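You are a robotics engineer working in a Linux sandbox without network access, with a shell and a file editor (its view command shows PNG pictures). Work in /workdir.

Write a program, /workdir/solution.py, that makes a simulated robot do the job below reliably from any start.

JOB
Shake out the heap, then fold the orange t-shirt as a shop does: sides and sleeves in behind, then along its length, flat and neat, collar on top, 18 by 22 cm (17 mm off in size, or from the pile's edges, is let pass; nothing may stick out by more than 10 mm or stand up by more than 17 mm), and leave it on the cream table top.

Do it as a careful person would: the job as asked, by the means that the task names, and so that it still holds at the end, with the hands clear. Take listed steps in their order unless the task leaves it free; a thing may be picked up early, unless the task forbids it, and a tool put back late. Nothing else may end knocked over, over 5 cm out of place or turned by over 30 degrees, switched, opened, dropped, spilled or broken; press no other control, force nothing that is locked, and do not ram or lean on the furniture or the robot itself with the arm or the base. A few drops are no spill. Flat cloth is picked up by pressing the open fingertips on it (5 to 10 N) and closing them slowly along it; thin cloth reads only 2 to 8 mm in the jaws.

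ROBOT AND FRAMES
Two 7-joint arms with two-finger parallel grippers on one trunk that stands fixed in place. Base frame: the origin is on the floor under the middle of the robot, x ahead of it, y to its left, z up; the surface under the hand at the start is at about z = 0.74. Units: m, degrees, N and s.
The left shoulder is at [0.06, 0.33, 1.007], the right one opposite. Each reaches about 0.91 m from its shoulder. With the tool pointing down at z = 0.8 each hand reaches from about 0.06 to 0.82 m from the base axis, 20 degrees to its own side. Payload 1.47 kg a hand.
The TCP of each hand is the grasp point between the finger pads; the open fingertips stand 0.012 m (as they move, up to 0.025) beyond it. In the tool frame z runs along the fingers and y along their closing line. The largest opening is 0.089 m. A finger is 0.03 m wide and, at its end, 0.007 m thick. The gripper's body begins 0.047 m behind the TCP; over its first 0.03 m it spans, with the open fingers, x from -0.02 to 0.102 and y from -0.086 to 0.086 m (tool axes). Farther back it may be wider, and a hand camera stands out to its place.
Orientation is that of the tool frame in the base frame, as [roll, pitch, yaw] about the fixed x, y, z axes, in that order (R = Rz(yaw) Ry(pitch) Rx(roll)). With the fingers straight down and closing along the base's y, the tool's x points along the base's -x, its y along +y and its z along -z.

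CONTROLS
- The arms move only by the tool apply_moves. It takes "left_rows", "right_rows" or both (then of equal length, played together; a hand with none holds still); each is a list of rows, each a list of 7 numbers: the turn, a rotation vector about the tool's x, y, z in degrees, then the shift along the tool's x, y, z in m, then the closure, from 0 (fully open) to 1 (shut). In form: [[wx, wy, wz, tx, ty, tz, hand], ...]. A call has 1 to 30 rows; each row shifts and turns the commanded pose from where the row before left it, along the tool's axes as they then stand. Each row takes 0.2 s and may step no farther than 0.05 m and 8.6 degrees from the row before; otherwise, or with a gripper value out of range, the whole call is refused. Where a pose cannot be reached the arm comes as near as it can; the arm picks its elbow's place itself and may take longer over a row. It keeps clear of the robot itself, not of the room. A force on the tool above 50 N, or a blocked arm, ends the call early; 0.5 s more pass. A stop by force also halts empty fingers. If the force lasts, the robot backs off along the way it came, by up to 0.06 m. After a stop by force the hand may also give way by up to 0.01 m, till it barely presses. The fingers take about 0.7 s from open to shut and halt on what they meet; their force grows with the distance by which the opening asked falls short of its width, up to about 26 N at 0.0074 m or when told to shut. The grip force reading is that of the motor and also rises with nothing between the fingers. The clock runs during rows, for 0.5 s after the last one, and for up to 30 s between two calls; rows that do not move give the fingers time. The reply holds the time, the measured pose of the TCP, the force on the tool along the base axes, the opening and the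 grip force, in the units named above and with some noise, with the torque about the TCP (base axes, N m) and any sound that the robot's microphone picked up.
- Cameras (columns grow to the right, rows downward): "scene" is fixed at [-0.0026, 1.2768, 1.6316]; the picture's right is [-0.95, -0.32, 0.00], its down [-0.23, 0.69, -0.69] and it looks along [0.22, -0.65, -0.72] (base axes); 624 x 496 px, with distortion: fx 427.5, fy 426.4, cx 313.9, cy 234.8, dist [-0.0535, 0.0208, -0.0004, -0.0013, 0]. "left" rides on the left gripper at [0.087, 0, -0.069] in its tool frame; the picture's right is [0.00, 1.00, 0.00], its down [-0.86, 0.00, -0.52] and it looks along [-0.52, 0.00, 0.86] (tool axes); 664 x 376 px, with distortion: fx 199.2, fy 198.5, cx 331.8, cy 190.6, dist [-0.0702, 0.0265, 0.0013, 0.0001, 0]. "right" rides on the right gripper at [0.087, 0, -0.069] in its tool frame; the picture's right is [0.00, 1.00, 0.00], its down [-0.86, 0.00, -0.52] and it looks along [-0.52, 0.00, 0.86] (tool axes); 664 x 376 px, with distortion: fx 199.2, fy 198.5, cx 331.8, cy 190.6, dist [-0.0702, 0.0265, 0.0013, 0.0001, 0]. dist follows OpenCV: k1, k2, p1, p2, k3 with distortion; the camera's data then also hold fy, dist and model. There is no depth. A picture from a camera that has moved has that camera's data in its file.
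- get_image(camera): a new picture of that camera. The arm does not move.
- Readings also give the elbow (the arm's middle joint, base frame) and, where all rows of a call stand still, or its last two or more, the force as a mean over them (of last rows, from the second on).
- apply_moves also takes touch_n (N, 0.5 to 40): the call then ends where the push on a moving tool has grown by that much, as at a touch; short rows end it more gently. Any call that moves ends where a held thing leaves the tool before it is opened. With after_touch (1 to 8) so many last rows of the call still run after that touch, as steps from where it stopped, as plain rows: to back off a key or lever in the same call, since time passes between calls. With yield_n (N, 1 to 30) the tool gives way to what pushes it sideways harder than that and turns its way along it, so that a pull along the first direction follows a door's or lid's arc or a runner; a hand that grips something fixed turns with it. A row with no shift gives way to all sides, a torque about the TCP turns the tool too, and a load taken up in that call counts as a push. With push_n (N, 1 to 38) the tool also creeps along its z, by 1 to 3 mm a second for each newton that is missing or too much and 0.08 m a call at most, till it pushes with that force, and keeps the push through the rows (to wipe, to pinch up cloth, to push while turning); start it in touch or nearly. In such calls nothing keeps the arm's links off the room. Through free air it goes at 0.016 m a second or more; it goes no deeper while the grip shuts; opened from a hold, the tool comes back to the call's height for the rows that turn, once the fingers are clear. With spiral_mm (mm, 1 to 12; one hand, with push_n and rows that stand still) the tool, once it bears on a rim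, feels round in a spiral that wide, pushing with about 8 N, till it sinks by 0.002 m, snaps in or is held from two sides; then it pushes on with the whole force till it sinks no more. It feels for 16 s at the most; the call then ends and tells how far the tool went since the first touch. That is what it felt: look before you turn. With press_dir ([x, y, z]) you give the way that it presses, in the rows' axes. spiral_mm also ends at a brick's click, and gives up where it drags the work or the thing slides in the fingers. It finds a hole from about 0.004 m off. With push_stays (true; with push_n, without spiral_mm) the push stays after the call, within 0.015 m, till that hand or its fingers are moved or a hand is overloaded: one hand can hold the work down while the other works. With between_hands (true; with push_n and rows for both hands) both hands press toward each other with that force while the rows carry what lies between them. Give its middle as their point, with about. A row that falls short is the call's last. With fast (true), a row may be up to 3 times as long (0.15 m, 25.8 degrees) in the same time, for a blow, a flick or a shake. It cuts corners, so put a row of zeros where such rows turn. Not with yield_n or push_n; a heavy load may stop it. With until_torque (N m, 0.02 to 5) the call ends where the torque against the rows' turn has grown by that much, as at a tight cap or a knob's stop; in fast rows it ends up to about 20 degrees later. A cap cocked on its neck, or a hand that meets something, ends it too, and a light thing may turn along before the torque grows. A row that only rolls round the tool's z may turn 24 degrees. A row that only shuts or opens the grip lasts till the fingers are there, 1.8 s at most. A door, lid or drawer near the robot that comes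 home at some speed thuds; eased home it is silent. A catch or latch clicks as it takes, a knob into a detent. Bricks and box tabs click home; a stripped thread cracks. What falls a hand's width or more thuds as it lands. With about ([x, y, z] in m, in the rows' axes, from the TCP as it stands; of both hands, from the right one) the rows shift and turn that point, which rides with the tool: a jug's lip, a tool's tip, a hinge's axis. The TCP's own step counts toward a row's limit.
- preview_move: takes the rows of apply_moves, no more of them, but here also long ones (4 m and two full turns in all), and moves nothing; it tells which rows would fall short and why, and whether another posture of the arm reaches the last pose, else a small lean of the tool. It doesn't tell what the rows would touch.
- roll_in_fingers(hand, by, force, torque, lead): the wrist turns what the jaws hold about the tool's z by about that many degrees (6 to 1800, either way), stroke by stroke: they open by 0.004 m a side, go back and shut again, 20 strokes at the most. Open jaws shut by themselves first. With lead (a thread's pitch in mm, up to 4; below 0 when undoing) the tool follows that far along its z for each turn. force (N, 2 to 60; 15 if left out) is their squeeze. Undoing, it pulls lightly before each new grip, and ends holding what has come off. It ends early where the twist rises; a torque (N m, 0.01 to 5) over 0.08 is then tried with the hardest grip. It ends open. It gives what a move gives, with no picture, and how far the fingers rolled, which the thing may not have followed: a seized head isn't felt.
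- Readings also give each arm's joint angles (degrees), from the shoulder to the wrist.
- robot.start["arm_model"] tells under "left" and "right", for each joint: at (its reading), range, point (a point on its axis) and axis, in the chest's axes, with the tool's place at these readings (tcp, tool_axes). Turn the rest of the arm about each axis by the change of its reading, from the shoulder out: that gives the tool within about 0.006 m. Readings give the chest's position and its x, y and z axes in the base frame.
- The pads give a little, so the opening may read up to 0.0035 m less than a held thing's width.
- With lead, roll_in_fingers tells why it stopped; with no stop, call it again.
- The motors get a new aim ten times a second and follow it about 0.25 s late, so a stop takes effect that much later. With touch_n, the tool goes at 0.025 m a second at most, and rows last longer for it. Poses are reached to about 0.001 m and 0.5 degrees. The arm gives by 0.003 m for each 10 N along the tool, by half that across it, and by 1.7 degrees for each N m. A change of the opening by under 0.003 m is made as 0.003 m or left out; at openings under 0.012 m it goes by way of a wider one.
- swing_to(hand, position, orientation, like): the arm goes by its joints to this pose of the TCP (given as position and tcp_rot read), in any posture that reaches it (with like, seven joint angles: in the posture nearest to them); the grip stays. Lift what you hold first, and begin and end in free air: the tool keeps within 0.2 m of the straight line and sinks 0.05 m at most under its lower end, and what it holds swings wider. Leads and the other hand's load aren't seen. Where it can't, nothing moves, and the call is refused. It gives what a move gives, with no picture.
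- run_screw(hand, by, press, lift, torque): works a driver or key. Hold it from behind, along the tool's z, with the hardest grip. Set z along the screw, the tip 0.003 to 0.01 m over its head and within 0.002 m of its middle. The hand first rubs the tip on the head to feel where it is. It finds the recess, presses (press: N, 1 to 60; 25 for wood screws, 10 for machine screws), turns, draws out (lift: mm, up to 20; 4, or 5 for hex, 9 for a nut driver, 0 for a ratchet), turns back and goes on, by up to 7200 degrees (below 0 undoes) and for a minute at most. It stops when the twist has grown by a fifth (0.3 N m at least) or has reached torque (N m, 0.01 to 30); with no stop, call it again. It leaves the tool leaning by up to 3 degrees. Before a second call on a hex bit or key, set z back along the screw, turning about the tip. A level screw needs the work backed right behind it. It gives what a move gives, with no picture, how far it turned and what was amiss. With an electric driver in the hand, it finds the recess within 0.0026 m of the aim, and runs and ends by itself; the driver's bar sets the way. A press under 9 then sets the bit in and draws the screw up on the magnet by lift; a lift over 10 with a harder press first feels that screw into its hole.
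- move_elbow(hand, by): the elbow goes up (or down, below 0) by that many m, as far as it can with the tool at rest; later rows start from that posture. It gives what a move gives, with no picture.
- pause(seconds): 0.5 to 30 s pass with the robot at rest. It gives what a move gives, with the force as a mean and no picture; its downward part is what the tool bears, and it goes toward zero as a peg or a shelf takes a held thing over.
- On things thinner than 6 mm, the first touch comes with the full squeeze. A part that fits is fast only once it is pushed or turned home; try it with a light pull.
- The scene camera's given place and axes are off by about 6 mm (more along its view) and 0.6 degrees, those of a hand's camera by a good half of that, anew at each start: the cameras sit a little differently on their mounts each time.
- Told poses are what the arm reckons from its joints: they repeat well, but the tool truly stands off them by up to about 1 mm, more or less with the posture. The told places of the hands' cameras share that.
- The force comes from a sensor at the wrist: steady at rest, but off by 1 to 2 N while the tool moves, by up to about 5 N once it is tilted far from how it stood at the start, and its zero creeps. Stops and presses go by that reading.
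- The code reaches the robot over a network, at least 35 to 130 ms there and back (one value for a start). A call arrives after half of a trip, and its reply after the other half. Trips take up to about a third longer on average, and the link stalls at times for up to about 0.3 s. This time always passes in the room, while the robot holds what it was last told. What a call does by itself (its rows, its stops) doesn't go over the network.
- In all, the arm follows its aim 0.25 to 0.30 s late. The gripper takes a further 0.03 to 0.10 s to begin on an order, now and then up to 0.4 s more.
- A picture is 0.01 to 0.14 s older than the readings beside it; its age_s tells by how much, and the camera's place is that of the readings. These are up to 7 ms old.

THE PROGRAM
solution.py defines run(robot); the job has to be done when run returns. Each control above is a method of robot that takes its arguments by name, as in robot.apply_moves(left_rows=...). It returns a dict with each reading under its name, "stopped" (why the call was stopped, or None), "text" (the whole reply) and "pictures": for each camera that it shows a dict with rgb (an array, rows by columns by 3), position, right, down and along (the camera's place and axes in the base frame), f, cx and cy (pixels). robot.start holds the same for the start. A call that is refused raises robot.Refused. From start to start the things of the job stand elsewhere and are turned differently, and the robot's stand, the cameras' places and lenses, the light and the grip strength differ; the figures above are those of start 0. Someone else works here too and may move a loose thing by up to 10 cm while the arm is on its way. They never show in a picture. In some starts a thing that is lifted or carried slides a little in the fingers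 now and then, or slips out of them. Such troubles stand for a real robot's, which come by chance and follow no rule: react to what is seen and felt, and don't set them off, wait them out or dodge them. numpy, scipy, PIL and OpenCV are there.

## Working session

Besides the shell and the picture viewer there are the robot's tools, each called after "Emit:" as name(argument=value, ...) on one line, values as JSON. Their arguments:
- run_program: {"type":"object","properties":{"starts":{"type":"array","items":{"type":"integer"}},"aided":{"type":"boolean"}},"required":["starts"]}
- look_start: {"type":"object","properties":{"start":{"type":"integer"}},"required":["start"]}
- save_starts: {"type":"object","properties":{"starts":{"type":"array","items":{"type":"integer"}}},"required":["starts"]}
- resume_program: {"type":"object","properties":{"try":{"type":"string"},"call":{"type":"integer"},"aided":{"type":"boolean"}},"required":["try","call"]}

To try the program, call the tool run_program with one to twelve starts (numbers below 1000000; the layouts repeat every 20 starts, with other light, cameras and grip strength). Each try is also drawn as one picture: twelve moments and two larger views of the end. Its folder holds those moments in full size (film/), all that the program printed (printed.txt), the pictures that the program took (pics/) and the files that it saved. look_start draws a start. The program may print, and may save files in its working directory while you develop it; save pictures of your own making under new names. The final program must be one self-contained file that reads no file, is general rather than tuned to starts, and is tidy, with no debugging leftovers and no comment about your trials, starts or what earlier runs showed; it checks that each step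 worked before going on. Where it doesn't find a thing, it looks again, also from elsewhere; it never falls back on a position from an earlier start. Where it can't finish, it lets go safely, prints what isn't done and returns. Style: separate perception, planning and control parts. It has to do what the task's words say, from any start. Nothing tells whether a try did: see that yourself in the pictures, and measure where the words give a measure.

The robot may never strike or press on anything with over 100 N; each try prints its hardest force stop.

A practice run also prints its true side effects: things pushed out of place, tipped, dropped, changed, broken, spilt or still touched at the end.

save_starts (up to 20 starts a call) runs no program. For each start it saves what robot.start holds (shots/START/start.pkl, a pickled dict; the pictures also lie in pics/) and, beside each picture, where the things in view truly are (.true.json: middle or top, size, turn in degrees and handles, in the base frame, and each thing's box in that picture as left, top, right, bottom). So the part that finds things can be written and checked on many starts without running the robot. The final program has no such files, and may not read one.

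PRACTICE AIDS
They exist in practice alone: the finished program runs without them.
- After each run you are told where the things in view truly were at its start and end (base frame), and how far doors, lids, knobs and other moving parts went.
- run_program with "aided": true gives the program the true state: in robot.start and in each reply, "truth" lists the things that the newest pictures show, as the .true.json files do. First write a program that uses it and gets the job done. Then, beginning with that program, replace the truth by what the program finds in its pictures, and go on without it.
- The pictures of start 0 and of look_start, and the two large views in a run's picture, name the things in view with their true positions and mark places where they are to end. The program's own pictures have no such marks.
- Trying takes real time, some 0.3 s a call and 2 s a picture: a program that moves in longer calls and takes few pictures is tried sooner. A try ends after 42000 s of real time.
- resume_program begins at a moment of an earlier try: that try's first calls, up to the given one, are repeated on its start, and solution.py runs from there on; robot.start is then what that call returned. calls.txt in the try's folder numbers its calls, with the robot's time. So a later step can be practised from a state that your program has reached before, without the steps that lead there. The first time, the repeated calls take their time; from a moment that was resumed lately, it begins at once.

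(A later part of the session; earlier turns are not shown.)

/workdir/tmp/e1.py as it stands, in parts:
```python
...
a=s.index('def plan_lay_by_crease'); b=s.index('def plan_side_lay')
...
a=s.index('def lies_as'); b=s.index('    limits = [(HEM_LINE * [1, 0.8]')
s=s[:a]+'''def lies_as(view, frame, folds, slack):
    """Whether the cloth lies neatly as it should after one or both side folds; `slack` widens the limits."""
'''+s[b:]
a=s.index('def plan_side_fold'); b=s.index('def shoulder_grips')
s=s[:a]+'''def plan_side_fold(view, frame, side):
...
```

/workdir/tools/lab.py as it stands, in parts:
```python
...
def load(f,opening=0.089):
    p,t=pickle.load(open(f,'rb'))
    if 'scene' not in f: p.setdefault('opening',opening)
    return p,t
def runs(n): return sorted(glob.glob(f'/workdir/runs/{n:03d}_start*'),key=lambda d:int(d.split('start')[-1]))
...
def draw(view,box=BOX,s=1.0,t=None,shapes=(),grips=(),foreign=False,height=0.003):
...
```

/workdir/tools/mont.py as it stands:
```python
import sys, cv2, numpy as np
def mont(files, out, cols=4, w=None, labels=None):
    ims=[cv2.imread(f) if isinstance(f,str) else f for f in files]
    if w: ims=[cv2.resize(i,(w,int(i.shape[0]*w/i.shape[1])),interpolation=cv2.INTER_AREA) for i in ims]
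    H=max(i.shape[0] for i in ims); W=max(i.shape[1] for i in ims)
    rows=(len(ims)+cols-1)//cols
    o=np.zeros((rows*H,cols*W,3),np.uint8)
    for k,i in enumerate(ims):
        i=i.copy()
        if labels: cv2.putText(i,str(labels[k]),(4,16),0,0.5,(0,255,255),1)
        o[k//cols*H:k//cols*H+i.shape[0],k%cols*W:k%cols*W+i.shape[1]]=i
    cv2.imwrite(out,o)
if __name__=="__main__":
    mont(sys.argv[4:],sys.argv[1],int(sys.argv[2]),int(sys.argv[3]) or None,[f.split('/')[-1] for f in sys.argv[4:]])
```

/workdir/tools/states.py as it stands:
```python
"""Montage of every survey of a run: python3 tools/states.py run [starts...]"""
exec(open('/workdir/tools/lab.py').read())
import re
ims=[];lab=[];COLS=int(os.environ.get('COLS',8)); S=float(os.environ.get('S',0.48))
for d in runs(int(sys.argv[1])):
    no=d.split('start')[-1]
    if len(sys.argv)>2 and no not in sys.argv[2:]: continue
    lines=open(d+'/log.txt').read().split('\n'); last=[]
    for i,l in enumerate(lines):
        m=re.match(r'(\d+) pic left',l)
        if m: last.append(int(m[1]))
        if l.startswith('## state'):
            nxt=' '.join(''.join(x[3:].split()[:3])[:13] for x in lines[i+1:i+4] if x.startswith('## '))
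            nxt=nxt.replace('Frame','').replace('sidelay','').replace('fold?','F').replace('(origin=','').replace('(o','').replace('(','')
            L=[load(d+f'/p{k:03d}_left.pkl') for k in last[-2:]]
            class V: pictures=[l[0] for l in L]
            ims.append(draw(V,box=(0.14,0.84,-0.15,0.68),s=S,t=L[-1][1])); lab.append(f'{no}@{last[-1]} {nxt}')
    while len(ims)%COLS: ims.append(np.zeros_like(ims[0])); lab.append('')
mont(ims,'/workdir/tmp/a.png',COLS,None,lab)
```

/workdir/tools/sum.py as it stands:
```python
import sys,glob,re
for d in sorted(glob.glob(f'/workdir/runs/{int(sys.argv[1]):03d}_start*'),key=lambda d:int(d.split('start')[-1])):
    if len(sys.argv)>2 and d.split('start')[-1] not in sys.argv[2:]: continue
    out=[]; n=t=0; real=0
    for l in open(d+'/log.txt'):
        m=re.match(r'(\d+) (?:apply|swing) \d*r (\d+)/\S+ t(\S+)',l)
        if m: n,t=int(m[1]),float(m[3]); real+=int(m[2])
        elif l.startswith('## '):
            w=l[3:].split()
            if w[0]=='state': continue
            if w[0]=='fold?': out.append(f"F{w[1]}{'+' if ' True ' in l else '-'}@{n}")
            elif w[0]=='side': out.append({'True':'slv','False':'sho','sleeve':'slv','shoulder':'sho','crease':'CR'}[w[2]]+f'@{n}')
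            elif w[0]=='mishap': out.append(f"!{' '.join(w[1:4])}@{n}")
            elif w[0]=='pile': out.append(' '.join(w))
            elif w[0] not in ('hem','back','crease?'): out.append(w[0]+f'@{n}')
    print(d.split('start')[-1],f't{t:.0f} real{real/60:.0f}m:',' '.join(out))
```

Emit:
run_program(starts=[0,2,4,5,6,7,9,12,13,16,17,18], aided=true)

```text
start 0: the program ran to its end; ended at 293 s after 166 calls; force stops 0; side effects: none; picture: runs/029_start0/film.png
truly, at the start (base frame, m): cream table top top [0.597, 0.428, 0.74], turned 90.0 degrees; orange t-shirt middle [0.59, 0.447, 0.772], its own corners (two of the hem, then the upper outer ends) [[0.511, 0.443, 0.741], [0.583, 0.451, 0.741], [0.639, 0.349, 0.741], [0.535, 0.524, 0.741]], the middle of its top edge [0.674, 0.425, 0.745], 20% lying open; shallow tiffin tin middle [0.487, -0.272, 0.763], turned 90.0 degrees; shallow tiffin tin middle [0.632, -0.272, 0.763], turned 90.0 degrees
truly, at the end (base frame, m): cream table top top [0.597, 0.428, 0.74], turned 90.0 degrees; orange t-shirt middle [0.348, 0.007, 0.754], its own corners (two of the hem, then the upper outer ends) [[0.344, -0.091, 0.753], [0.299, -0.075, 0.746], [0.385, -0.024, 0.772], [0.383, -0.032, 0.75]], the middle of its top edge [0.323, -0.072, 0.782], 25% lying open; shallow tiffin tin middle [0.487, -0.272, 0.763], turned 90.0 degrees; shallow tiffin tin middle [0.487, -0.412, 0.763], turned 90.0 degrees; shallow tiffin tin middle [0.632, -0.272, 0.763], turned 90.0 degrees

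start 2: the program ran to its end; ended at 482 s after 272 calls; force stops 0; side effects: child tee is still touched; picture: runs/029_start2/film.png
truly, at the start (base frame, m): cream table top top [0.597, 0.378, 0.74], turned 90.0 degrees; orange t-shirt middle [0.584, 0.379, 0.772], its own corners (two of the hem, then the upper outer ends) [[0.663, 0.384, 0.741], [0.591, 0.375, 0.741], [0.534, 0.477, 0.741], [0.639, 0.302, 0.741]], the middle of its top edge [0.5, 0.401, 0.745], 20% lying open; shallow tiffin tin middle [0.487, -0.322, 0.763], turned 90.0 degrees; shallow tiffin tin middle [0.632, -0.322, 0.763], turned 90.0 degrees; laundry tub middle [0.77, 0.052, 0.775], turned -69.0 degrees
truly, at the end (base frame, m): cream table top top [0.597, 0.378, 0.74], turned 90.0 degrees; orange t-shirt middle [0.378, 0.129, 0.748], its own corners (two of the hem, then the upper outer ends) [[0.368, -0.088, 0.744], [0.266, -0.049, 0.746], [0.444, 0.24, 0.744], [0.359, 0.207, 0.752]], the middle of its top edge [0.406, 0.287, 0.754], 47% lying open; laundry tub middle [0.77, 0.052, 0.775], turned -69.0 degrees
Trying again: the cloth slipped during a fold.

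start 4: the program ran to its end; ended at 438 s after 226 calls; force stops 0; side effects: child tee is still touched; picture: runs/029_start4/film.png
truly, at the start (base frame, m): cream table top top [0.597, 0.478, 0.74], turned 90.0 degrees; orange t-shirt middle [0.59, 0.497, 0.772], its own corners (two of the hem, then the upper outer ends) [[0.511, 0.493, 0.741], [0.583, 0.501, 0.741], [0.639, 0.399, 0.741], [0.535, 0.574, 0.741]], the middle of its top edge [0.674, 0.475, 0.745], 20% lying open; laundry tub middle [0.758, 0.093, 0.775], turned -62.0 degrees; shallow tiffin tin middle [0.487, -0.222, 0.763], turned 90.0 degrees
truly, at the end (base frame, m): cream table top top [0.597, 0.478, 0.74], turned 90.0 degrees; orange t-shirt middle [0.433, 0.335, 0.747], its own corners (two of the hem, then the upper outer ends) [[0.482, 0.102, 0.744], [0.349, 0.137, 0.744], [0.474, 0.427, 0.754], [0.629, 0.382, 0.746]], the middle of its top edge [0.427, 0.53, 0.742], 70% lying open; shallow tiffin tin middle [0.487, -0.222, 0.763], turned 90.0 degrees

start 5: the program ran to its end; ended at 329 s after 187 calls; force stops 0; side effects: none; picture: runs/029_start5/film.png
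truly, at the start (base frame, m): cream table top top [0.597, 0.528, 0.74], turned 90.0 degrees; orange t-shirt middle [0.584, 0.529, 0.772], its own corners (two of the hem, then the upper outer ends) [[0.663, 0.534, 0.741], [0.591, 0.525, 0.741], [0.534, 0.627, 0.741], [0.639, 0.452, 0.741]], the middle of its top edge [0.5, 0.551, 0.745], 20% lying open; shallow tiffin tin middle [0.487, -0.172, 0.763], turned 90.0 degrees
truly, at the end (base frame, m): cream table top top [0.597, 0.528, 0.74], turned 90.0 degrees; orange t-shirt middle [0.361, 0.045, 0.754], its own corners (two of the hem, then the upper outer ends) [[0.389, -0.051, 0.75], [0.316, -0.035, 0.745], [0.399, 0.003, 0.756], [0.376, 0.062, 0.745]], the middle of its top edge [0.37, -0.057, 0.749], 27% lying open; shallow tiffin tin middle [0.487, -0.312, 0.763], turned 90.0 degrees; shallow tiffin tin middle [0.487, -0.172, 0.763], turned 90.0 degrees; tiffin lid middle [0.477, -0.452, 0.757], turned 90.0 degrees
The shirt is folded and lies on the table.

start 6: the program ran to its end; ended at 432 s after 217 calls; force stops 0; side effects: child tee is still touched; picture: runs/029_start6/film.png
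truly, at the start (base frame, m): cream table top top [0.597, 0.428, 0.74], turned 90.0 degrees; orange t-shirt middle [0.59, 0.447, 0.772], its own corners (two of the hem, then the upper outer ends) [[0.511, 0.443, 0.741], [0.583, 0.451, 0.741], [0.639, 0.349, 0.741], [0.535, 0.524, 0.741]], the middle of its top edge [0.674, 0.425, 0.745], 20% lying open; shallow tiffin tin middle [0.487, -0.272, 0.763], turned 90.0 degrees; shallow tiffin tin middle [0.632, -0.272, 0.763], turned 90.0 degrees; laundry tub middle [0.806, 0.121, 0.775], turned -78.0 degrees; shallow tiffin tin middle [0.487, -0.412, 0.763], turned 90.0 degrees
truly, at the end (base frame, m): cream table top top [0.597, 0.428, 0.74], turned 90.0 degrees; orange t-shirt middle [0.533, 0.239, 1.059], its own corners (two of the hem, then the upper outer ends) [[0.564, 0.412, 0.976], [0.546, 0.47, 1.1], [0.515, 0.206, 0.931], [0.563, 0.095, 0.963]], the middle of its top edge [0.501, 0.066, 1.152], 24% lying open

start 7: the program ran to its end; ended at 456 s after 238 calls; force stops 0; side effects: child tee is still touched; picture: runs/029_start7/film.png
truly, at the start (base frame, m): cream table top top [0.597, 0.528, 0.74], turned 90.0 degrees; orange t-shirt middle [0.59, 0.547, 0.772], its own corners (two of the hem, then the upper outer ends) [[0.511, 0.543, 0.741], [0.583, 0.551, 0.741], [0.639, 0.449, 0.741], [0.535, 0.624, 0.741]], the middle of its top edge [0.674, 0.525, 0.745], 20% lying open; shallow tiffin tin middle [0.487, -0.172, 0.763], turned 90.0 degrees; shallow tiffin tin middle [0.632, -0.172, 0.763], turned 90.0 degrees; shallow tiffin tin middle [0.487, -0.312, 0.763], turned 90.0 degrees; deep tiffin tin middle [0.632, -0.312, 0.773], turned 90.0 degrees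; laundry tub middle [0.806, 0.137, 0.775], turned -83.0 degrees
truly, at the end (base frame, m): cream table top top [0.597, 0.528, 0.74], turned 90.0 degrees; orange t-shirt middle [0.439, 0.33, 0.748], its own corners (two of the hem, then the upper outer ends) [[0.481, 0.108, 0.742], [0.35, 0.136, 0.744], [0.477, 0.437, 0.751], [0.63, 0.363, 0.745]], the middle of its top edge [0.441, 0.516, 0.742], 72% lying open; shallow tiffin tin middle [0.487, -0.172, 0.763], turned 90.0 degrees

start 9: the program ran to its end; ended at 451 s after 232 calls; force stops 0; side effects: child tee is still touched; picture: runs/029_start9/film.png
truly, at the start (base frame, m): cream table top top [0.597, 0.428, 0.74], turned 90.0 degrees; orange t-shirt middle [0.584, 0.429, 0.772], its own corners (two of the hem, then the upper outer ends) [[0.663, 0.433, 0.741], [0.591, 0.425, 0.741], [0.535, 0.527, 0.741], [0.639, 0.352, 0.741]], the middle of its top edge [0.5, 0.451, 0.745], 20% lying open; shallow tiffin tin middle [0.487, -0.272, 0.763], turned 90.0 degrees; shallow tiffin tin middle [0.632, -0.272, 0.763], turned 90.0 degrees; laundry tub middle [0.777, 0.083, 0.775], turned -72.0 degrees
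truly, at the end (base frame, m): cream table top top [0.597, 0.428, 0.74], turned 90.0 degrees; orange t-shirt middle [0.406, 0.386, 0.754], its own corners (two of the hem, then the upper outer ends) [[0.38, 0.511, 0.742], [0.429, 0.62, 0.742], [0.376, 0.291, 0.766], [0.499, 0.21, 0.745]], the middle of its top edge [0.336, 0.212, 0.76], 42% lying open; shallow tiffin tin middle [0.487, -0.272, 0.763], turned 90.0 degrees; shallow tiffin tin middle [0.487, -0.412, 0.763], turned 90.0 degrees

start 12: the program ran to its end; ended at 301 s after 175 calls; force stops 0; side effects: none; picture: runs/029_start12/film.png
truly, at the start (base frame, m): cream table top top [0.597, 0.428, 0.74], turned 90.0 degrees; orange t-shirt middle [0.584, 0.429, 0.772], its own corners (two of the hem, then the upper outer ends) [[0.663, 0.433, 0.741], [0.591, 0.425, 0.741], [0.535, 0.527, 0.741], [0.639, 0.352, 0.741]], the middle of its top edge [0.5, 0.451, 0.745], 20% lying open; shallow tiffin tin middle [0.487, -0.272, 0.763], turned 90.0 degrees; shallow tiffin tin middle [0.632, -0.272, 0.763], turned 90.0 degrees; laundry tub middle [0.777, 0.066, 0.775], turned -84.0 degrees
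truly, at the end (base frame, m): orange t-shirt middle [0.352, 0.022, 0.754], its own corners (two of the hem, then the upper outer ends) [[0.349, -0.075, 0.751], [0.267, -0.054, 0.746], [0.383, -0.015, 0.771], [0.372, -0.019, 0.749]], the middle of its top edge [0.329, -0.076, 0.759], 27% lying open; shallow tiffin tin middle [0.487, -0.272, 0.763], turned 90.0 degrees; shallow tiffin tin middle [0.487, -0.412, 0.763], turned 90.0 degrees
The shirt is folded and lies on the table.

start 13: the program ran to its end; ended at 456 s after 241 calls; force stops 1, the hardest at 96 N; side effects: child tee is still touched; picture: runs/029_start13/film.png
truly, at the start (base frame, m): cream table top top [0.597, 0.378, 0.74], turned 90.0 degrees; orange t-shirt middle [0.59, 0.397, 0.772], its own corners (two of the hem, then the upper outer ends) [[0.511, 0.393, 0.741], [0.583, 0.401, 0.741], [0.639, 0.299, 0.741], [0.535, 0.474, 0.741]], the middle of its top edge [0.674, 0.375, 0.745], 20% lying open; laundry tub middle [0.753, -0.017, 0.775], turned -103.0 degrees; shallow tiffin tin middle [0.487, -0.322, 0.763], turned 90.0 degrees; shallow tiffin tin middle [0.632, -0.322, 0.763], turned 90.0 degrees
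truly, at the end (base frame, m): cream table top top [0.597, 0.378, 0.74], turned 90.0 degrees; orange t-shirt middle [0.369, 0.12, 0.747], its own corners (two of the hem, then the upper outer ends) [[0.334, -0.101, 0.767], [0.281, -0.085, 0.751], [0.427, 0.215, 0.749], [0.344, 0.229, 0.759]], the middle of its top edge [0.432, 0.306, 0.742], 50% lying open; shallow tiffin tin middle [0.487, -0.322, 0.763], turned 90.0 degrees; shallow tiffin tin middle [0.632, -0.322, 0.763], turned 90.0 degrees; laundry tub middle [0.753, -0.017, 0.775], turned -103.0 degrees
Trying again: stopped in row 1 (left hand): the force on the tool passed its limit at 96 N (the readings are from after the stop) (hand on the other arm); the commanded pose is now the measured one.

start 16: the program ran to its end; ended at 426 s after 217 calls; force stops 0; side effects: child tee is still touched; picture: runs/029_start16/film.png
truly, at the start (base frame, m): cream table top top [0.597, 0.428, 0.74], turned 90.0 degrees; orange t-shirt middle [0.584, 0.429, 0.772], its own corners (two of the hem, then the upper outer ends) [[0.663, 0.434, 0.741], [0.591, 0.425, 0.741], [0.534, 0.527, 0.741], [0.639, 0.352, 0.741]], the middle of its top edge [0.5, 0.451, 0.745], 20% lying open; shallow tiffin tin middle [0.487, -0.272, 0.763], turned 90.0 degrees
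truly, at the end (base frame, m): cream table top top [0.597, 0.428, 0.74], turned 90.0 degrees; orange t-shirt middle [0.375, 0.411, 0.754], its own corners (two of the hem, then the upper outer ends) [[0.423, 0.334, 0.756], [0.371, 0.232, 0.742], [0.391, 0.202, 0.75], [0.404, 0.64, 0.773]], the middle of its top edge [0.477, 0.444, 0.743], 39% lying open; shallow tiffin tin middle [0.487, -0.272, 0.763], turned 90.0 degrees; shallow tiffin tin middle [0.487, -0.412, 0.763], turned 90.0 degrees

start 17: the program ran to its end; ended at 413 s after 193 calls; force stops 0; side effects: child tee is still touched; picture: runs/029_start17/film.png
truly, at the start (base frame, m): cream table top top [0.597, 0.478, 0.74], turned 90.0 degrees; orange t-shirt middle [0.584, 0.479, 0.772], its own corners (two of the hem, then the upper outer ends) [[0.663, 0.483, 0.741], [0.591, 0.475, 0.741], [0.535, 0.577, 0.741], [0.639, 0.402, 0.741]], the middle of its top edge [0.5, 0.501, 0.745], 20% lying open; shallow tiffin tin middle [0.487, -0.222, 0.763], turned 90.0 degrees; shallow tiffin tin middle [0.632, -0.222, 0.763], turned 90.0 degrees
truly, at the end (base frame, m): cream table top top [0.597, 0.478, 0.74], turned 90.0 degrees; orange t-shirt middle [0.509, 0.296, 1.038], its own corners (two of the hem, then the upper outer ends) [[0.61, 0.266, 0.958], [0.523, 0.054, 1.15], [0.404, 0.18, 0.871], [0.515, 0.555, 1.144]], the middle of its top edge [0.479, 0.418, 0.925], 37% lying open

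start 18: the program ran to its end; ended at 384 s after 197 calls; force stops 0; side effects: child tee is still touched; picture: runs/029_start18/film.png
truly, at the start (base frame, m): cream table top top [0.597, 0.378, 0.74], turned 90.0 degrees; orange t-shirt middle [0.59, 0.397, 0.772], its own corners (two of the hem, then the upper outer ends) [[0.511, 0.393, 0.741], [0.583, 0.401, 0.741], [0.639, 0.299, 0.741], [0.535, 0.474, 0.741]], the middle of its top edge [0.674, 0.375, 0.745], 20% lying open
truly, at the end (base frame, m): cream table top top [0.597, 0.378, 0.74], turned 90.0 degrees; orange t-shirt middle [0.454, 0.329, 0.747], its own corners (two of the hem, then the upper outer ends) [[0.479, 0.118, 0.742], [0.342, 0.132, 0.747], [0.501, 0.422, 0.758], [0.66, 0.34, 0.741]], the middle of its top edge [0.488, 0.523, 0.743], 67% lying open
```

```bash
cd /workdir; mkdir -p tmp/src_029; cp src/* tmp/src_029/; python3 tools/sum.py 29; COLS=14 S=0.335 python3 tools/states.py 29 0 2 4 5 6 7
```

```text
0 t292 real84m: shake@5 diagonal@34 sho@63 slv@79 first@92 F1-@105 CR@105 F1+@122 F2+@135 F2+@146 pile 0.189 0.224 0.015 0.01
2 t482 real124m: shake@6 sho@41 slv@57 first@72 F1-@85 CR@85 F1-@103 CR@103 F1-@121 CR@121 F1-@139 slv@139 slv@152 first@169 F1-@184 CR@184 F1-@200 CR@200 F1+@218 F2+@231 F2+@242 !the cloth slipped@251 F2+@257 F2+@266
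4 t438 real126m: shake@5 diagonal@31 sho@60 shake@80 shake@117 sho@144 slv@164 CR@179 F1-@192 CR@192 F1-@205 CR@205 F1-@218 CR@218
5 t329 real89m: shake@6 sho@36 slv@56 first@73 F1-@88 CR@88 F1-@105 CR@105 F1-@122 CR@122 F1+@139 F2+@154 F2+@163 pile 0.194 0.222 0.006 -0.004
6 t432 real123m: shake@8 diagonal@34 sho@61 sho@77 sho@95 slv@111 slv@126 first@141 F1-@154 CR@154 F1-@168 CR@168 F1-@182 CR@182 F1-@196 shake@196
7 t456 real126m: shake@5 diagonal@36 sho@63 sho@79 slv@97 CR@110 F1-@125 CR@125 F1-@144 CR@144 F1-@161 CR@161 F1-@178 slv@178 CR@191 F1-@204 CR@204 F1-@217 CR@217 F1-@230 CR@230
9 t451 real124m: shake@7 sho@36 sho@52 slv@70 slv@83 first@100 F1-@113 CR@113 F1-@131 CR@131 F1-@149 CR@149 F1-@167 slv@167 slv@182 shake@197 shake@224
12 t301 real88m: shake@7 sho@36 slv@52 first@65 F1-@80 CR@80 F1-@95 CR@95 F1-@112 CR@112 F1+@129 F2+@142 F2+@153 pile 0.188 0.212 0.004 0.005
13 t456 real123m: shake@6 diagonal@35 sho@64 sho@80 slv@98 sho@111 CR@127 F1-@140 CR@140 F1-@153 CR@153 F1+@166 F2+@181 F2+@192 !stopped in row@203 F2-@209 CR@209 F1+@222 F2+@237
16 t426 real126m: shake@7 sho@34 slv@50 first@63 F1+@78 CR@78 F1-@93 CR@93 F1-@110 CR@110 F1-@127 slv@127 slv@140 slv@155 slv@170 shake@185 shake@209
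17 t413 real124m: shake@6 sho@39 sho@59 shake@75 sho@99 slv@115 shake@128 sho@159 shake@175
18 t384 real123m: shake@7 diagonal@34 shake@60 shake@84 diagonal@111 sho@132 sho@148 slv@166 first@179 F1-@192 CR@192
```

View /workdir/tmp/a.png

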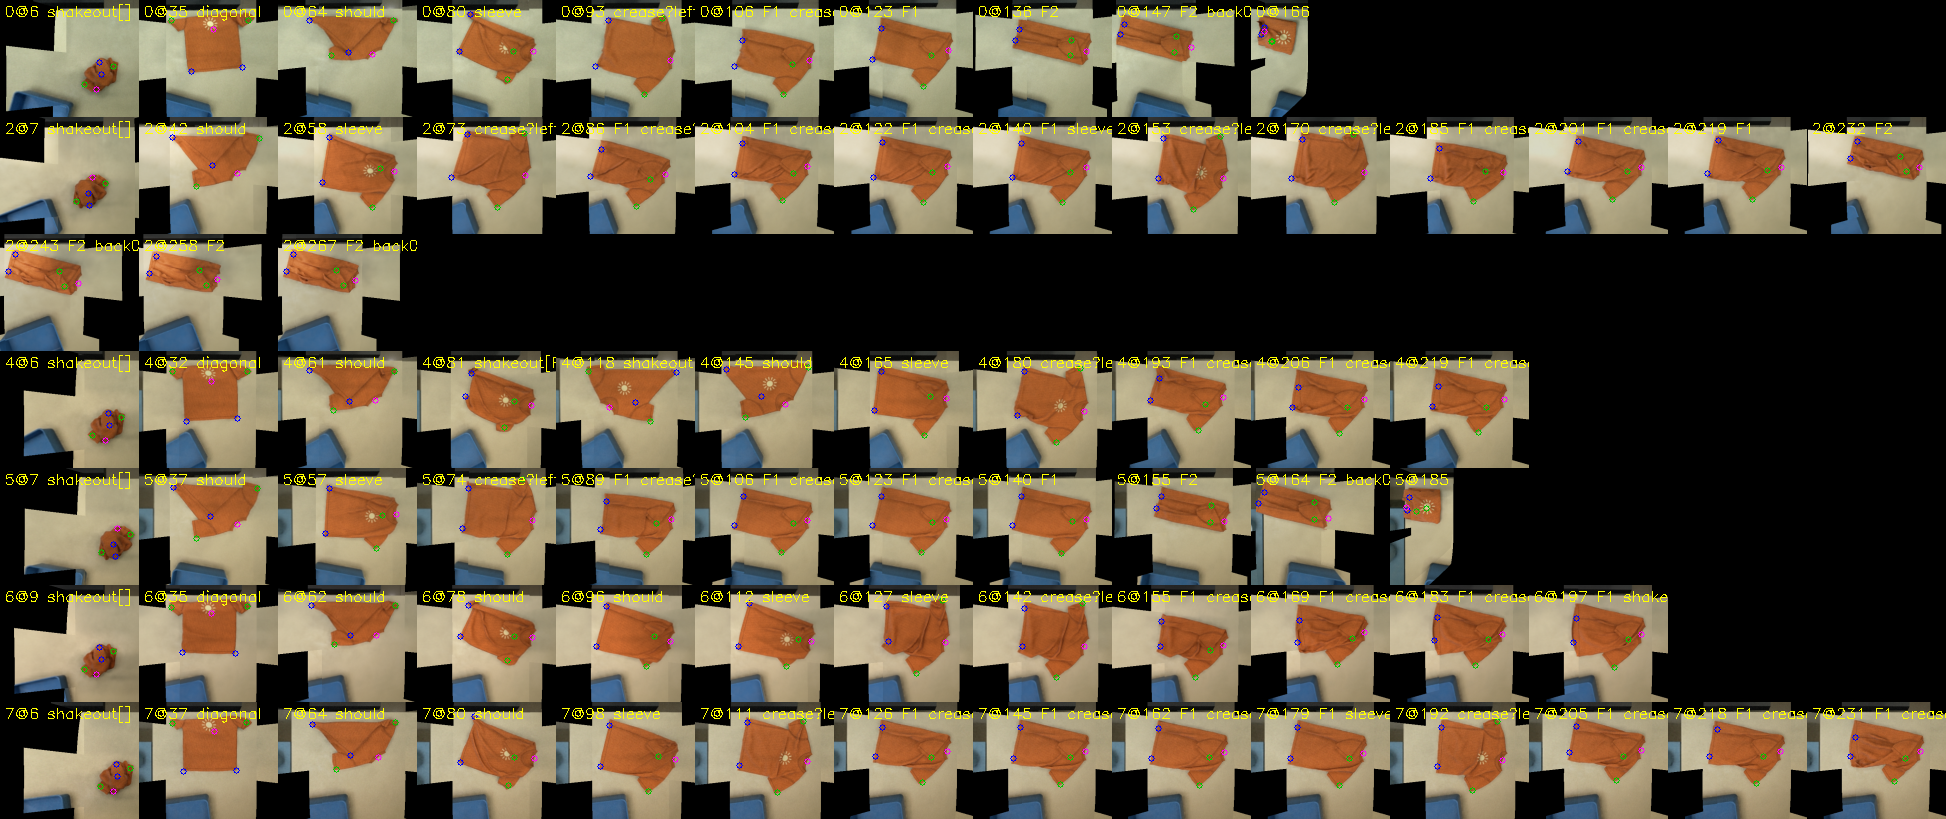

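```bash
cd /workdir; cat > tools/hub.py <<'EOF'
"""Large views of states with so many folds: hub.py run folds [starts]"""
exec(open('/workdir/tools/lab.py').read())
import re
ims=[];lab=[];COLS=int(os.environ.get('COLS',6)); S=float(os.environ.get('S',1.1)); F=sys.argv[2]
for d in runs(int(sys.argv[1])):
    no=d.split('start')[-1]
    if len(sys.argv)>3 and no not in sys.argv[3:]: continue
    lines=open(d+'/log.txt').read().split('\n'); last=[]; op=''
    for i,l in enumerate(lines):
        m=re.match(r'(\d+) pic left',l)
        if m: last.append(int(m[1]))
        if l.startswith(('## side','## first','## diag','## shake')): op=l.split()[3 if 'side' in l[:8] else 1][:5]
        if l.startswith('## fold? '+F):
            L=[load(d+f'/p{k:03d}_left.pkl') for k in last[-2:]]
            class V: pictures=[l[0] for l in L]
            ims.append(draw(V,box=(0.19,0.69,0.04,0.6) if F=='1' else (0.19,0.6,-0.14,0.6),s=S,t=L[-1][1])); lab.append(f'{no}@{last[-1]} {op}')
            print(lab[-1],l.split(')) ')[-1] if ')) ' in l else l.split(') ')[-1],'top',L[-1][1] and L[-1][1]['top_z'])
mont(ims,'/workdir/tmp/a.png',COLS,None,lab)
EOF
python3 tools/hub.py 29 1 0 2 4 5 6 7; sed -n '/^19[0-9] /,/^210 /p' runs/029_start13/log.txt | cut -c1-330
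```

```text
0@106 first 1.0 False hem10 collar6 fold+12 seam-2 slv-7 sh-1 exc15 wr36 top 0.766
0@123 creas 1.0 True hem9 collar8 fold+5 seam-9 slv-5 sh-8 exc9 wr25 top 0.76
2@86 first 1.0 False hem9 collar4 fold+14 seam-15 slv-15 sh-4 exc18 wr83 top 0.765
2@104 creas 1.0 False hem4 collar4 fold+5 seam-12 slv-16 sh-4 exc20 wr61 top 0.763
2@122 creas 1.12 False hem2 collar3 fold+4 seam-5 slv-8 sh-2 exc14 wr54 top 0.762
2@140 creas 1.24 False hem2 collar2 fold+9 seam-8 slv-6 sh-2 exc13 wr54 top 0.76
2@185 first 1.24 False hem5 collar8 fold+11 seam-12 slv-46 sh-22 exc38 wr68 top 0.773
2@201 creas 1.3599999999999999 False hem3 collar7 fold+4 seam-13 slv-27 sh-12 exc23 wr65 top 0.768
2@219 creas 1.48 True hem3 collar8 fold+2 seam-14 slv-28 sh-14 exc26 wr48 top 0.766
4@193 creas 1.0 False hem12 collar13 fold+19 seam-5 slv-10 sh-3 exc21 wr46 top 0.776
4@206 creas 1.12 False hem5 collar7 fold+5 seam-12 slv-21 sh-9 exc16 wr77 top 0.776
4@219 creas 1.24 False hem5 collar6 fold+6 seam-11 slv-23 sh-10 exc20 wr70 top 0.77
5@89 first 1.0 False hem12 collar7 fold+6 seam-13 slv-21 sh-5 exc23 wr54 top 0.763
5@106 creas 1.0 False hem5 collar7 fold+4 seam-7 slv-16 sh-4 exc21 wr60 top 0.764
5@123 creas 1.12 False hem2 collar6 fold+5 seam-12 slv-11 sh-4 exc16 wr51 top 0.763
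5@140 creas 1.24 True hem3 collar7 fold+5 seam-10 slv-7 sh-8 exc15 wr39 top 0.762
6@155 first 1.0 False hem47 collar6 fold+18 seam-27 slv-21 sh-6 exc52 wr59 top 0.775
6@169 creas 1.0 False hem16 collar17 fold+4 seam-31 slv-42 sh-25 exc37 wr64 top 0.77
6@183 creas 1.12 False hem14 collar14 fold+3 seam-44 slv-33 sh-17 exc54 wr46 top 0.771
6@197 creas 1.24 False hem14 collar6 fold+3 seam-48 slv-24 sh-10 exc58 wr47 top 0.772
7@126 creas 1.0 False hem4 collar6 fold+5 seam-10 slv-23 sh-10 exc21 wr84 top 0.771
7@145 creas 1.12 False hem4 collar5 fold+2 seam-14 slv-16 sh-5 exc16 wr81 top 0.766
7@162 creas 1.24 False hem4 collar4 fold+2 seam-14 slv-14 sh-4 exc15 wr81 top 0.767
7@179 creas 1.3599999999999999 False hem3 collar8 fold+4 seam-14 slv-11 sh-2 exc14 wr85 top 0.768
7@205 creas 1.48 False hem5 collar9 fold+8 seam-15 slv-34 sh-15 exc26 wr76 top 0.776
7@218 creas 1.6 False hem4 collar9 fold+6 seam-18 slv-25 sh-15 exc21 wr78 top 0.772
7@231 creas 1.6 False hem5 collar8 fold+3 seam-21 slv-36 sh-22 exc33 wr73 top 0.773
190 apply 9r 9/3.3 t368.8 l[0.367,0.088,1.084] F0.4 w88.8 q[-48,-44,62,107,28,97,99] e[-0.03,0.16,1.23] 
191 swing 0r 9/2.6 t371.4 l[0.368,0.089,1.084] F0.2 w88.8 q[43,-11,0,109,-8,89,134] e[0.06,0.33,1.31] 
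192 apply 1r 2/0.9 t372.3 l[0.368,0.087,1.084] F0.0 w88.8 q[43,-12,0,109,-7,89,133] e[0.06,0.33,1.3] 
193 pic left [[0.332, -0.096, 0.754], [0.287, -0.082, 0.748], [0.436, 0.216, 0.747], [0.346, 0.23, 0.756]] [0.43, 0.312, 0.743] 0.773 0.5
## state (2,) 0.0727 False the shirt is not folded
## fold? 2 Frame(origin=array([ 0.31331366, -0.09265846]), angle=75.681587734553) 1.24 True hem5 collar8 fold+9 fold-7 exc10 wr111
## back 0.0
194 apply 6r 10/3.8 t376.1 l[0.341,0.315,0.885] F-0.1 w49.5 q[42,-50,-42,164,-38,54,18] e[-0.07,0.49,1.23] r[0.484,0.283,0.882] F0.3 w50.4 q[40,58,29,52,-18,62,75] e[0.25,-0.14,1.12] 
195 apply 1r 5/1.7 t377.8 l[0.342,0.317,0.944] F0.2 w49.5 q[43,-55,-36,158,-33,66,16] e[-0.08,0.5,1.21] 
196 swing 0r 5/1.8 t379.6 l[0.343,0.315,0.943] F0.2 w49.5 q[3,-45,-1,160,1,57,-13] e[-0.11,0.34,1.25] 
197 apply 1r 3/1.0 t380.6 l[0.342,0.316,0.884] F0.2 w49.5 q[3,-40,-2,167,1,44,-13] e[-0.08,0.34,1.27] r[0.482,0.284,0.884] F-0.4 w50.4 q[40,58,29,51,-18,63,75] e[0.25,-0.14,1.12] 
198 pic left [[0.332, -0.096, 0.754], [0.287, -0.082, 0.748], [0.436, 0.216, 0.747], [0.346, 0.23, 0.756]] [0.43, 0.312, 0.743] 0.773 0.5
199 pic right [[0.332, -0.096, 0.754], [0.287, -0.082, 0.748], [0.436, 0.216, 0.747], [0.346, 0.23, 0.756]] [0.43, 0.312, 0.743] 0.773 0.5
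200 apply 3r 18/2.0 t382.6 l[0.343,0.315,0.768] F2.3 w49.5 q[7,-11,-4,173,5,10,-16] e[0.06,0.33,1.3] r[0.485,0.285,0.772] F6.0 w50.7 q[40,66,26,56,-19,51,74] e[0.26,-0.13,1.08] 
201 apply 8r 85/2.5 t385.1 l[0.337,0.292,0.769] F5.7 w4.8 q[9,-12,0,174,5,10,-11] e[0.05,0.33,1.3] r[0.477,0.262,0.769] F6.6 w0.0 q[36,60,27,69,-19,44,75] e[0.27,-0.15,1.12] 
202 apply 7r 68/2.1 t387.2 r[0.48,0.282,0.782] F27.1 w50.1 q[42,67,26,50,-17,58,73] e[0.26,-0.12,1.08] 
203 apply 8r 23/0.6 t387.8 r[0.48,0.281,0.782] F2.1 w50.1 q[42,68,26,47,-16,60,72] e[0.26,-0.12,1.07] stopped in row 1 (left hand): the force on the tool passed its limit at 96 N (the readings stops so far: 1, the hardest at 96 N
## mishap stopped in row 1 (left hand): the force on the tool passed its limit at 96 N (the readings are from after the stop) (hand on the other arm); the commanded pose is now the measured one
204 apply 3r 71/2.0 t389.8 r[0.476,0.28,0.911] F0.2 w50.1 q[38,50,27,62,-15,56,75] e[0.25,-0.15,1.16]  stops so far: 1, the hardest at 96 N
205 apply 8r 61/2.4 t392.2 l[0.333,0.292,0.904] F-15.6 w49.5 q[6,-41,1,164,2,52,-8] e[-0.09,0.34,1.26]  stops so far: 1, the hardest at 96 N
206 apply 5r 6/1.8 t394.0 r[0.295,-0.249,1.052] F1.1 w88.5 q[8,-47,7,141,5,85,-17] e[-0.12,-0.35,1.24]  stops so far: 1, the hardest at 96 N
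207 apply 4r 5/1.5 t395.5 l[0.367,0.138,1.084] F0.2 w88.8 q[33,-27,-5,124,6,77,-63] e[-0.01,0.38,1.29]  stops so far: 1, the hardest at 96 N
208 pic left [[0.337, -0.085, 0.749], [0.292, -0.074, 0.748], [0.435, 0.223, 0.749], [0.344, 0.227, 0.759]] [0.413, 0.315, 0.742] 0.766 0.49
209 apply 9r 7/2.5 t398.0 l[0.366,0.091,1.083] F0.2 w88.8 q[4,-14,33,110,0,89,126] e[0.03,0.3,1.3]  stops so far: 1, the hardest at 96 N
210 pic left [[0.337, -0.085, 0.749], [0.292, -0.074, 0.748], [0.435, 0.223, 0.749], [0.344, 0.227, 0.759]] [0.413, 0.315, 0.742] 0.766 0.49
```

View /workdir/tmp/a.png

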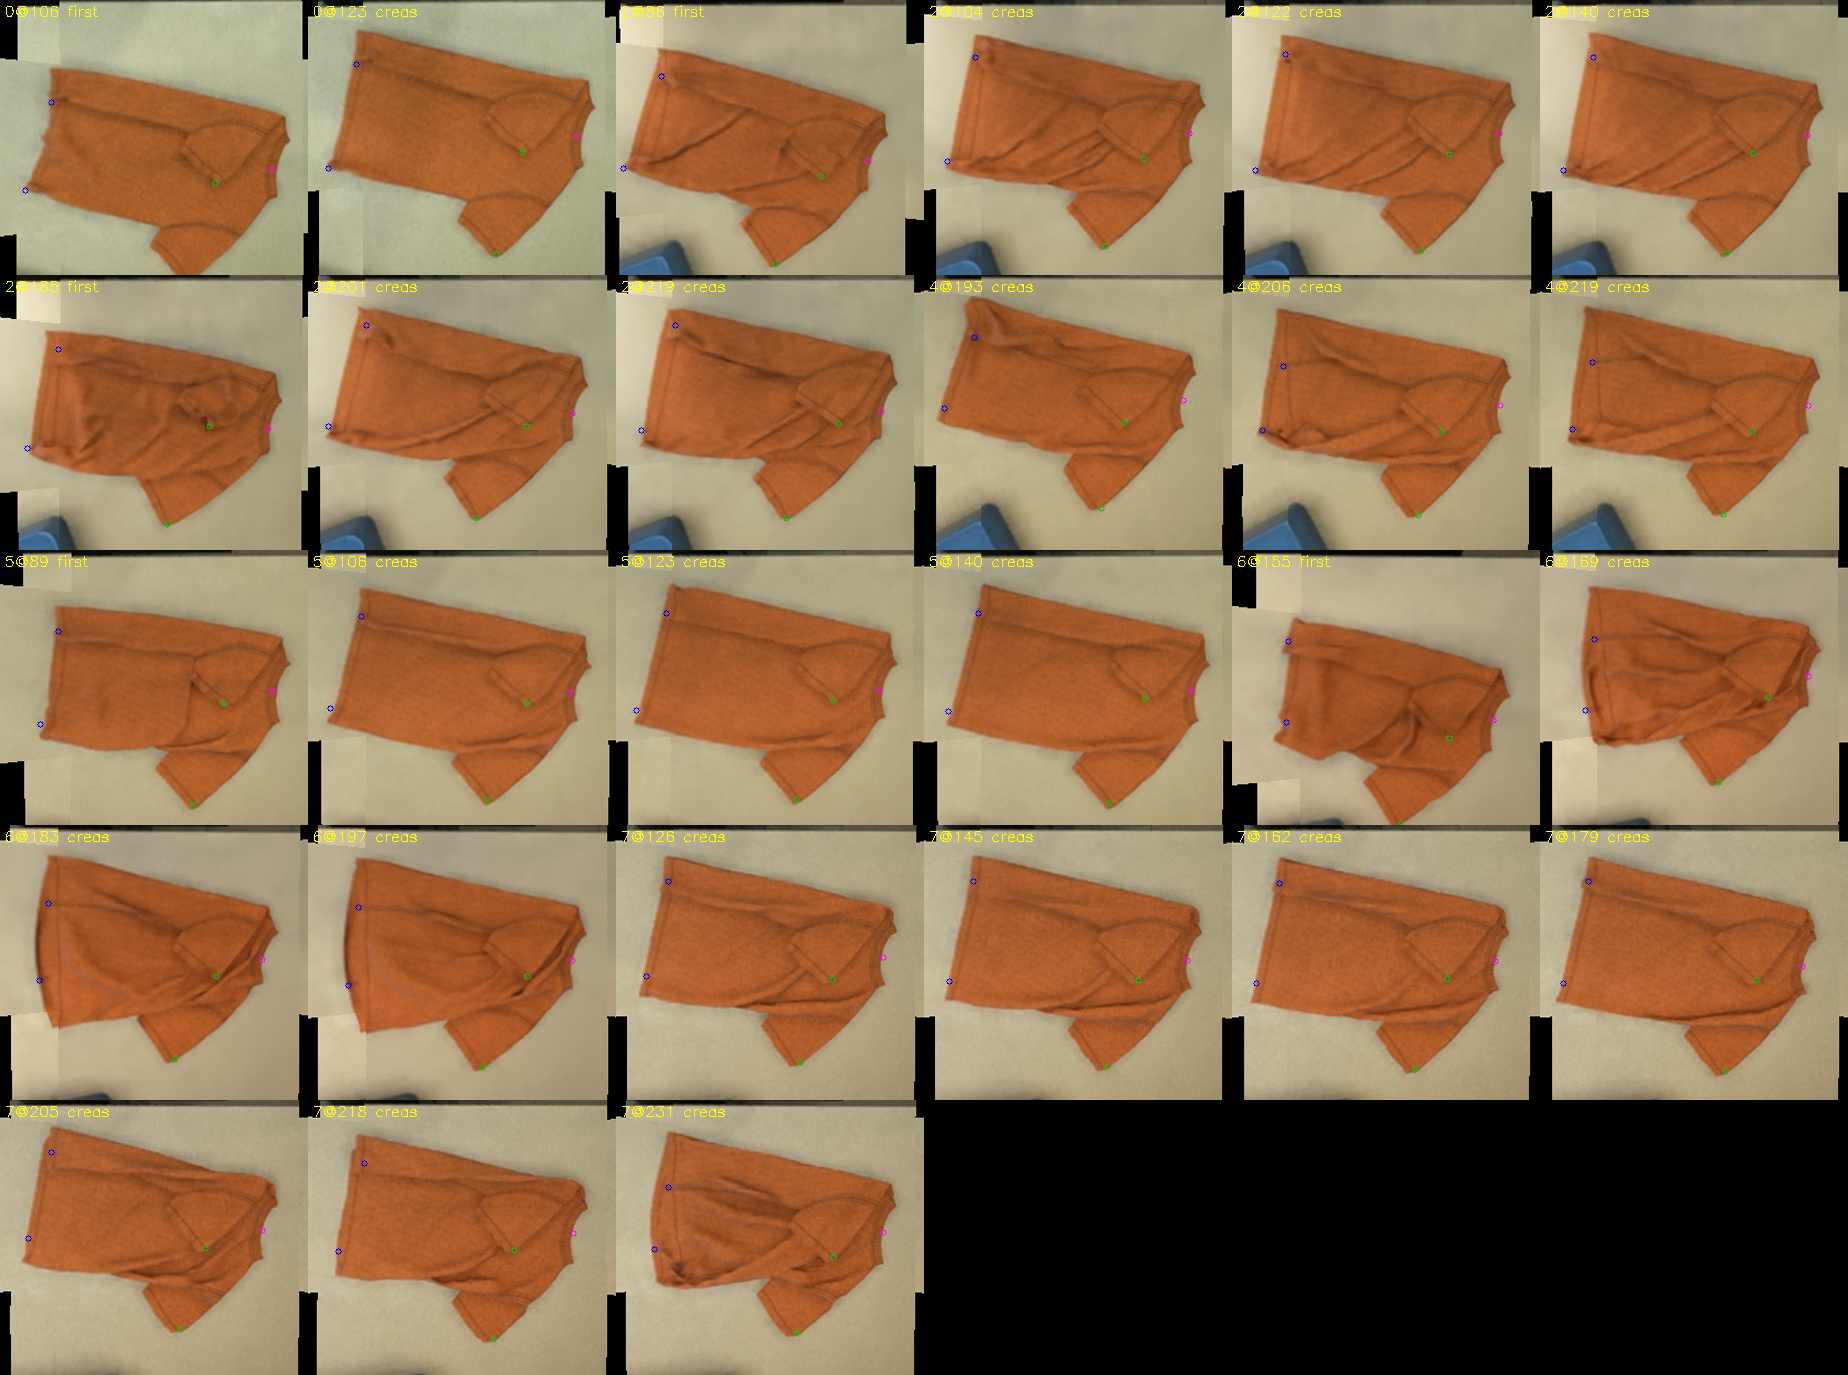

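```bash
cd /workdir; python3 tools/hub.py 29 1 9 12 13 16 18; cp tmp/a.png tmp/b.png; COLS=14 S=0.335 python3 tools/states.py 29 9 12 13 16 17 18
```

```text
9@114 first 1.0 False hem27 collar9 fold+13 seam-18 slv-27 sh-12 exc35 wr53 top 0.768
9@132 creas 1.0 False hem13 collar8 fold+5 seam-24 slv-17 sh-6 exc24 wr69 top 0.777
9@150 creas 1.12 False hem7 collar6 fold+3 seam-24 slv-16 sh-5 exc24 wr61 top 0.768
9@168 creas 1.24 False hem9 collar8 fold+3 seam-30 slv-10 sh-2 exc36 wr61 top 0.77
12@81 first 1.0 False hem6 collar7 fold+10 seam-4 slv-14 sh-3 exc19 wr38 top 0.762
12@96 creas 1.0 False hem3 collar6 fold+3 seam-4 slv-11 sh-3 exc16 wr43 top 0.765
12@113 creas 1.12 False hem2 collar5 fold+8 seam-5 slv-13 sh-4 exc18 wr45 top 0.763
12@130 creas 1.24 True hem5 collar5 fold+6 seam-14 slv-4 sh-4 exc15 wr32 top 0.76
13@141 creas 1.0 False hem4 collar5 fold+5 seam-5 slv-16 sh-5 exc14 wr79 top 0.767
13@154 creas 1.12 False hem2 collar6 fold+5 seam-6 slv-12 sh-1 exc13 wr48 top 0.763
13@167 creas 1.24 True hem3 collar6 fold+6 seam-8 slv-7 sh-4 exc10 wr44 top 0.762
13@223 creas 1.3599999999999999 True hem2 collar8 fold+8 seam-7 slv-6 sh-4 exc10 wr22 top 0.759
16@79 first 1.0 True hem5 collar5 fold+10 seam-5 slv-8 sh-2 exc13 wr33 top 0.764
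16@94 creas 1.0 False hem16 collar7 fold+4 seam-25 slv-12 sh-4 exc28 wr43 top 0.77
16@111 creas 1.12 False hem13 collar6 fold+2 seam-27 slv-5 sh-3 exc27 wr39 top 0.773
16@128 creas 1.24 False hem12 collar6 fold+3 seam-33 slv-5 sh-2 exc33 wr76 top 0.772
18@193 first 1.0 False hem41 collar7 fold+43 seam-9 slv-22 sh-2 exc43 wr75 top 0.778
```

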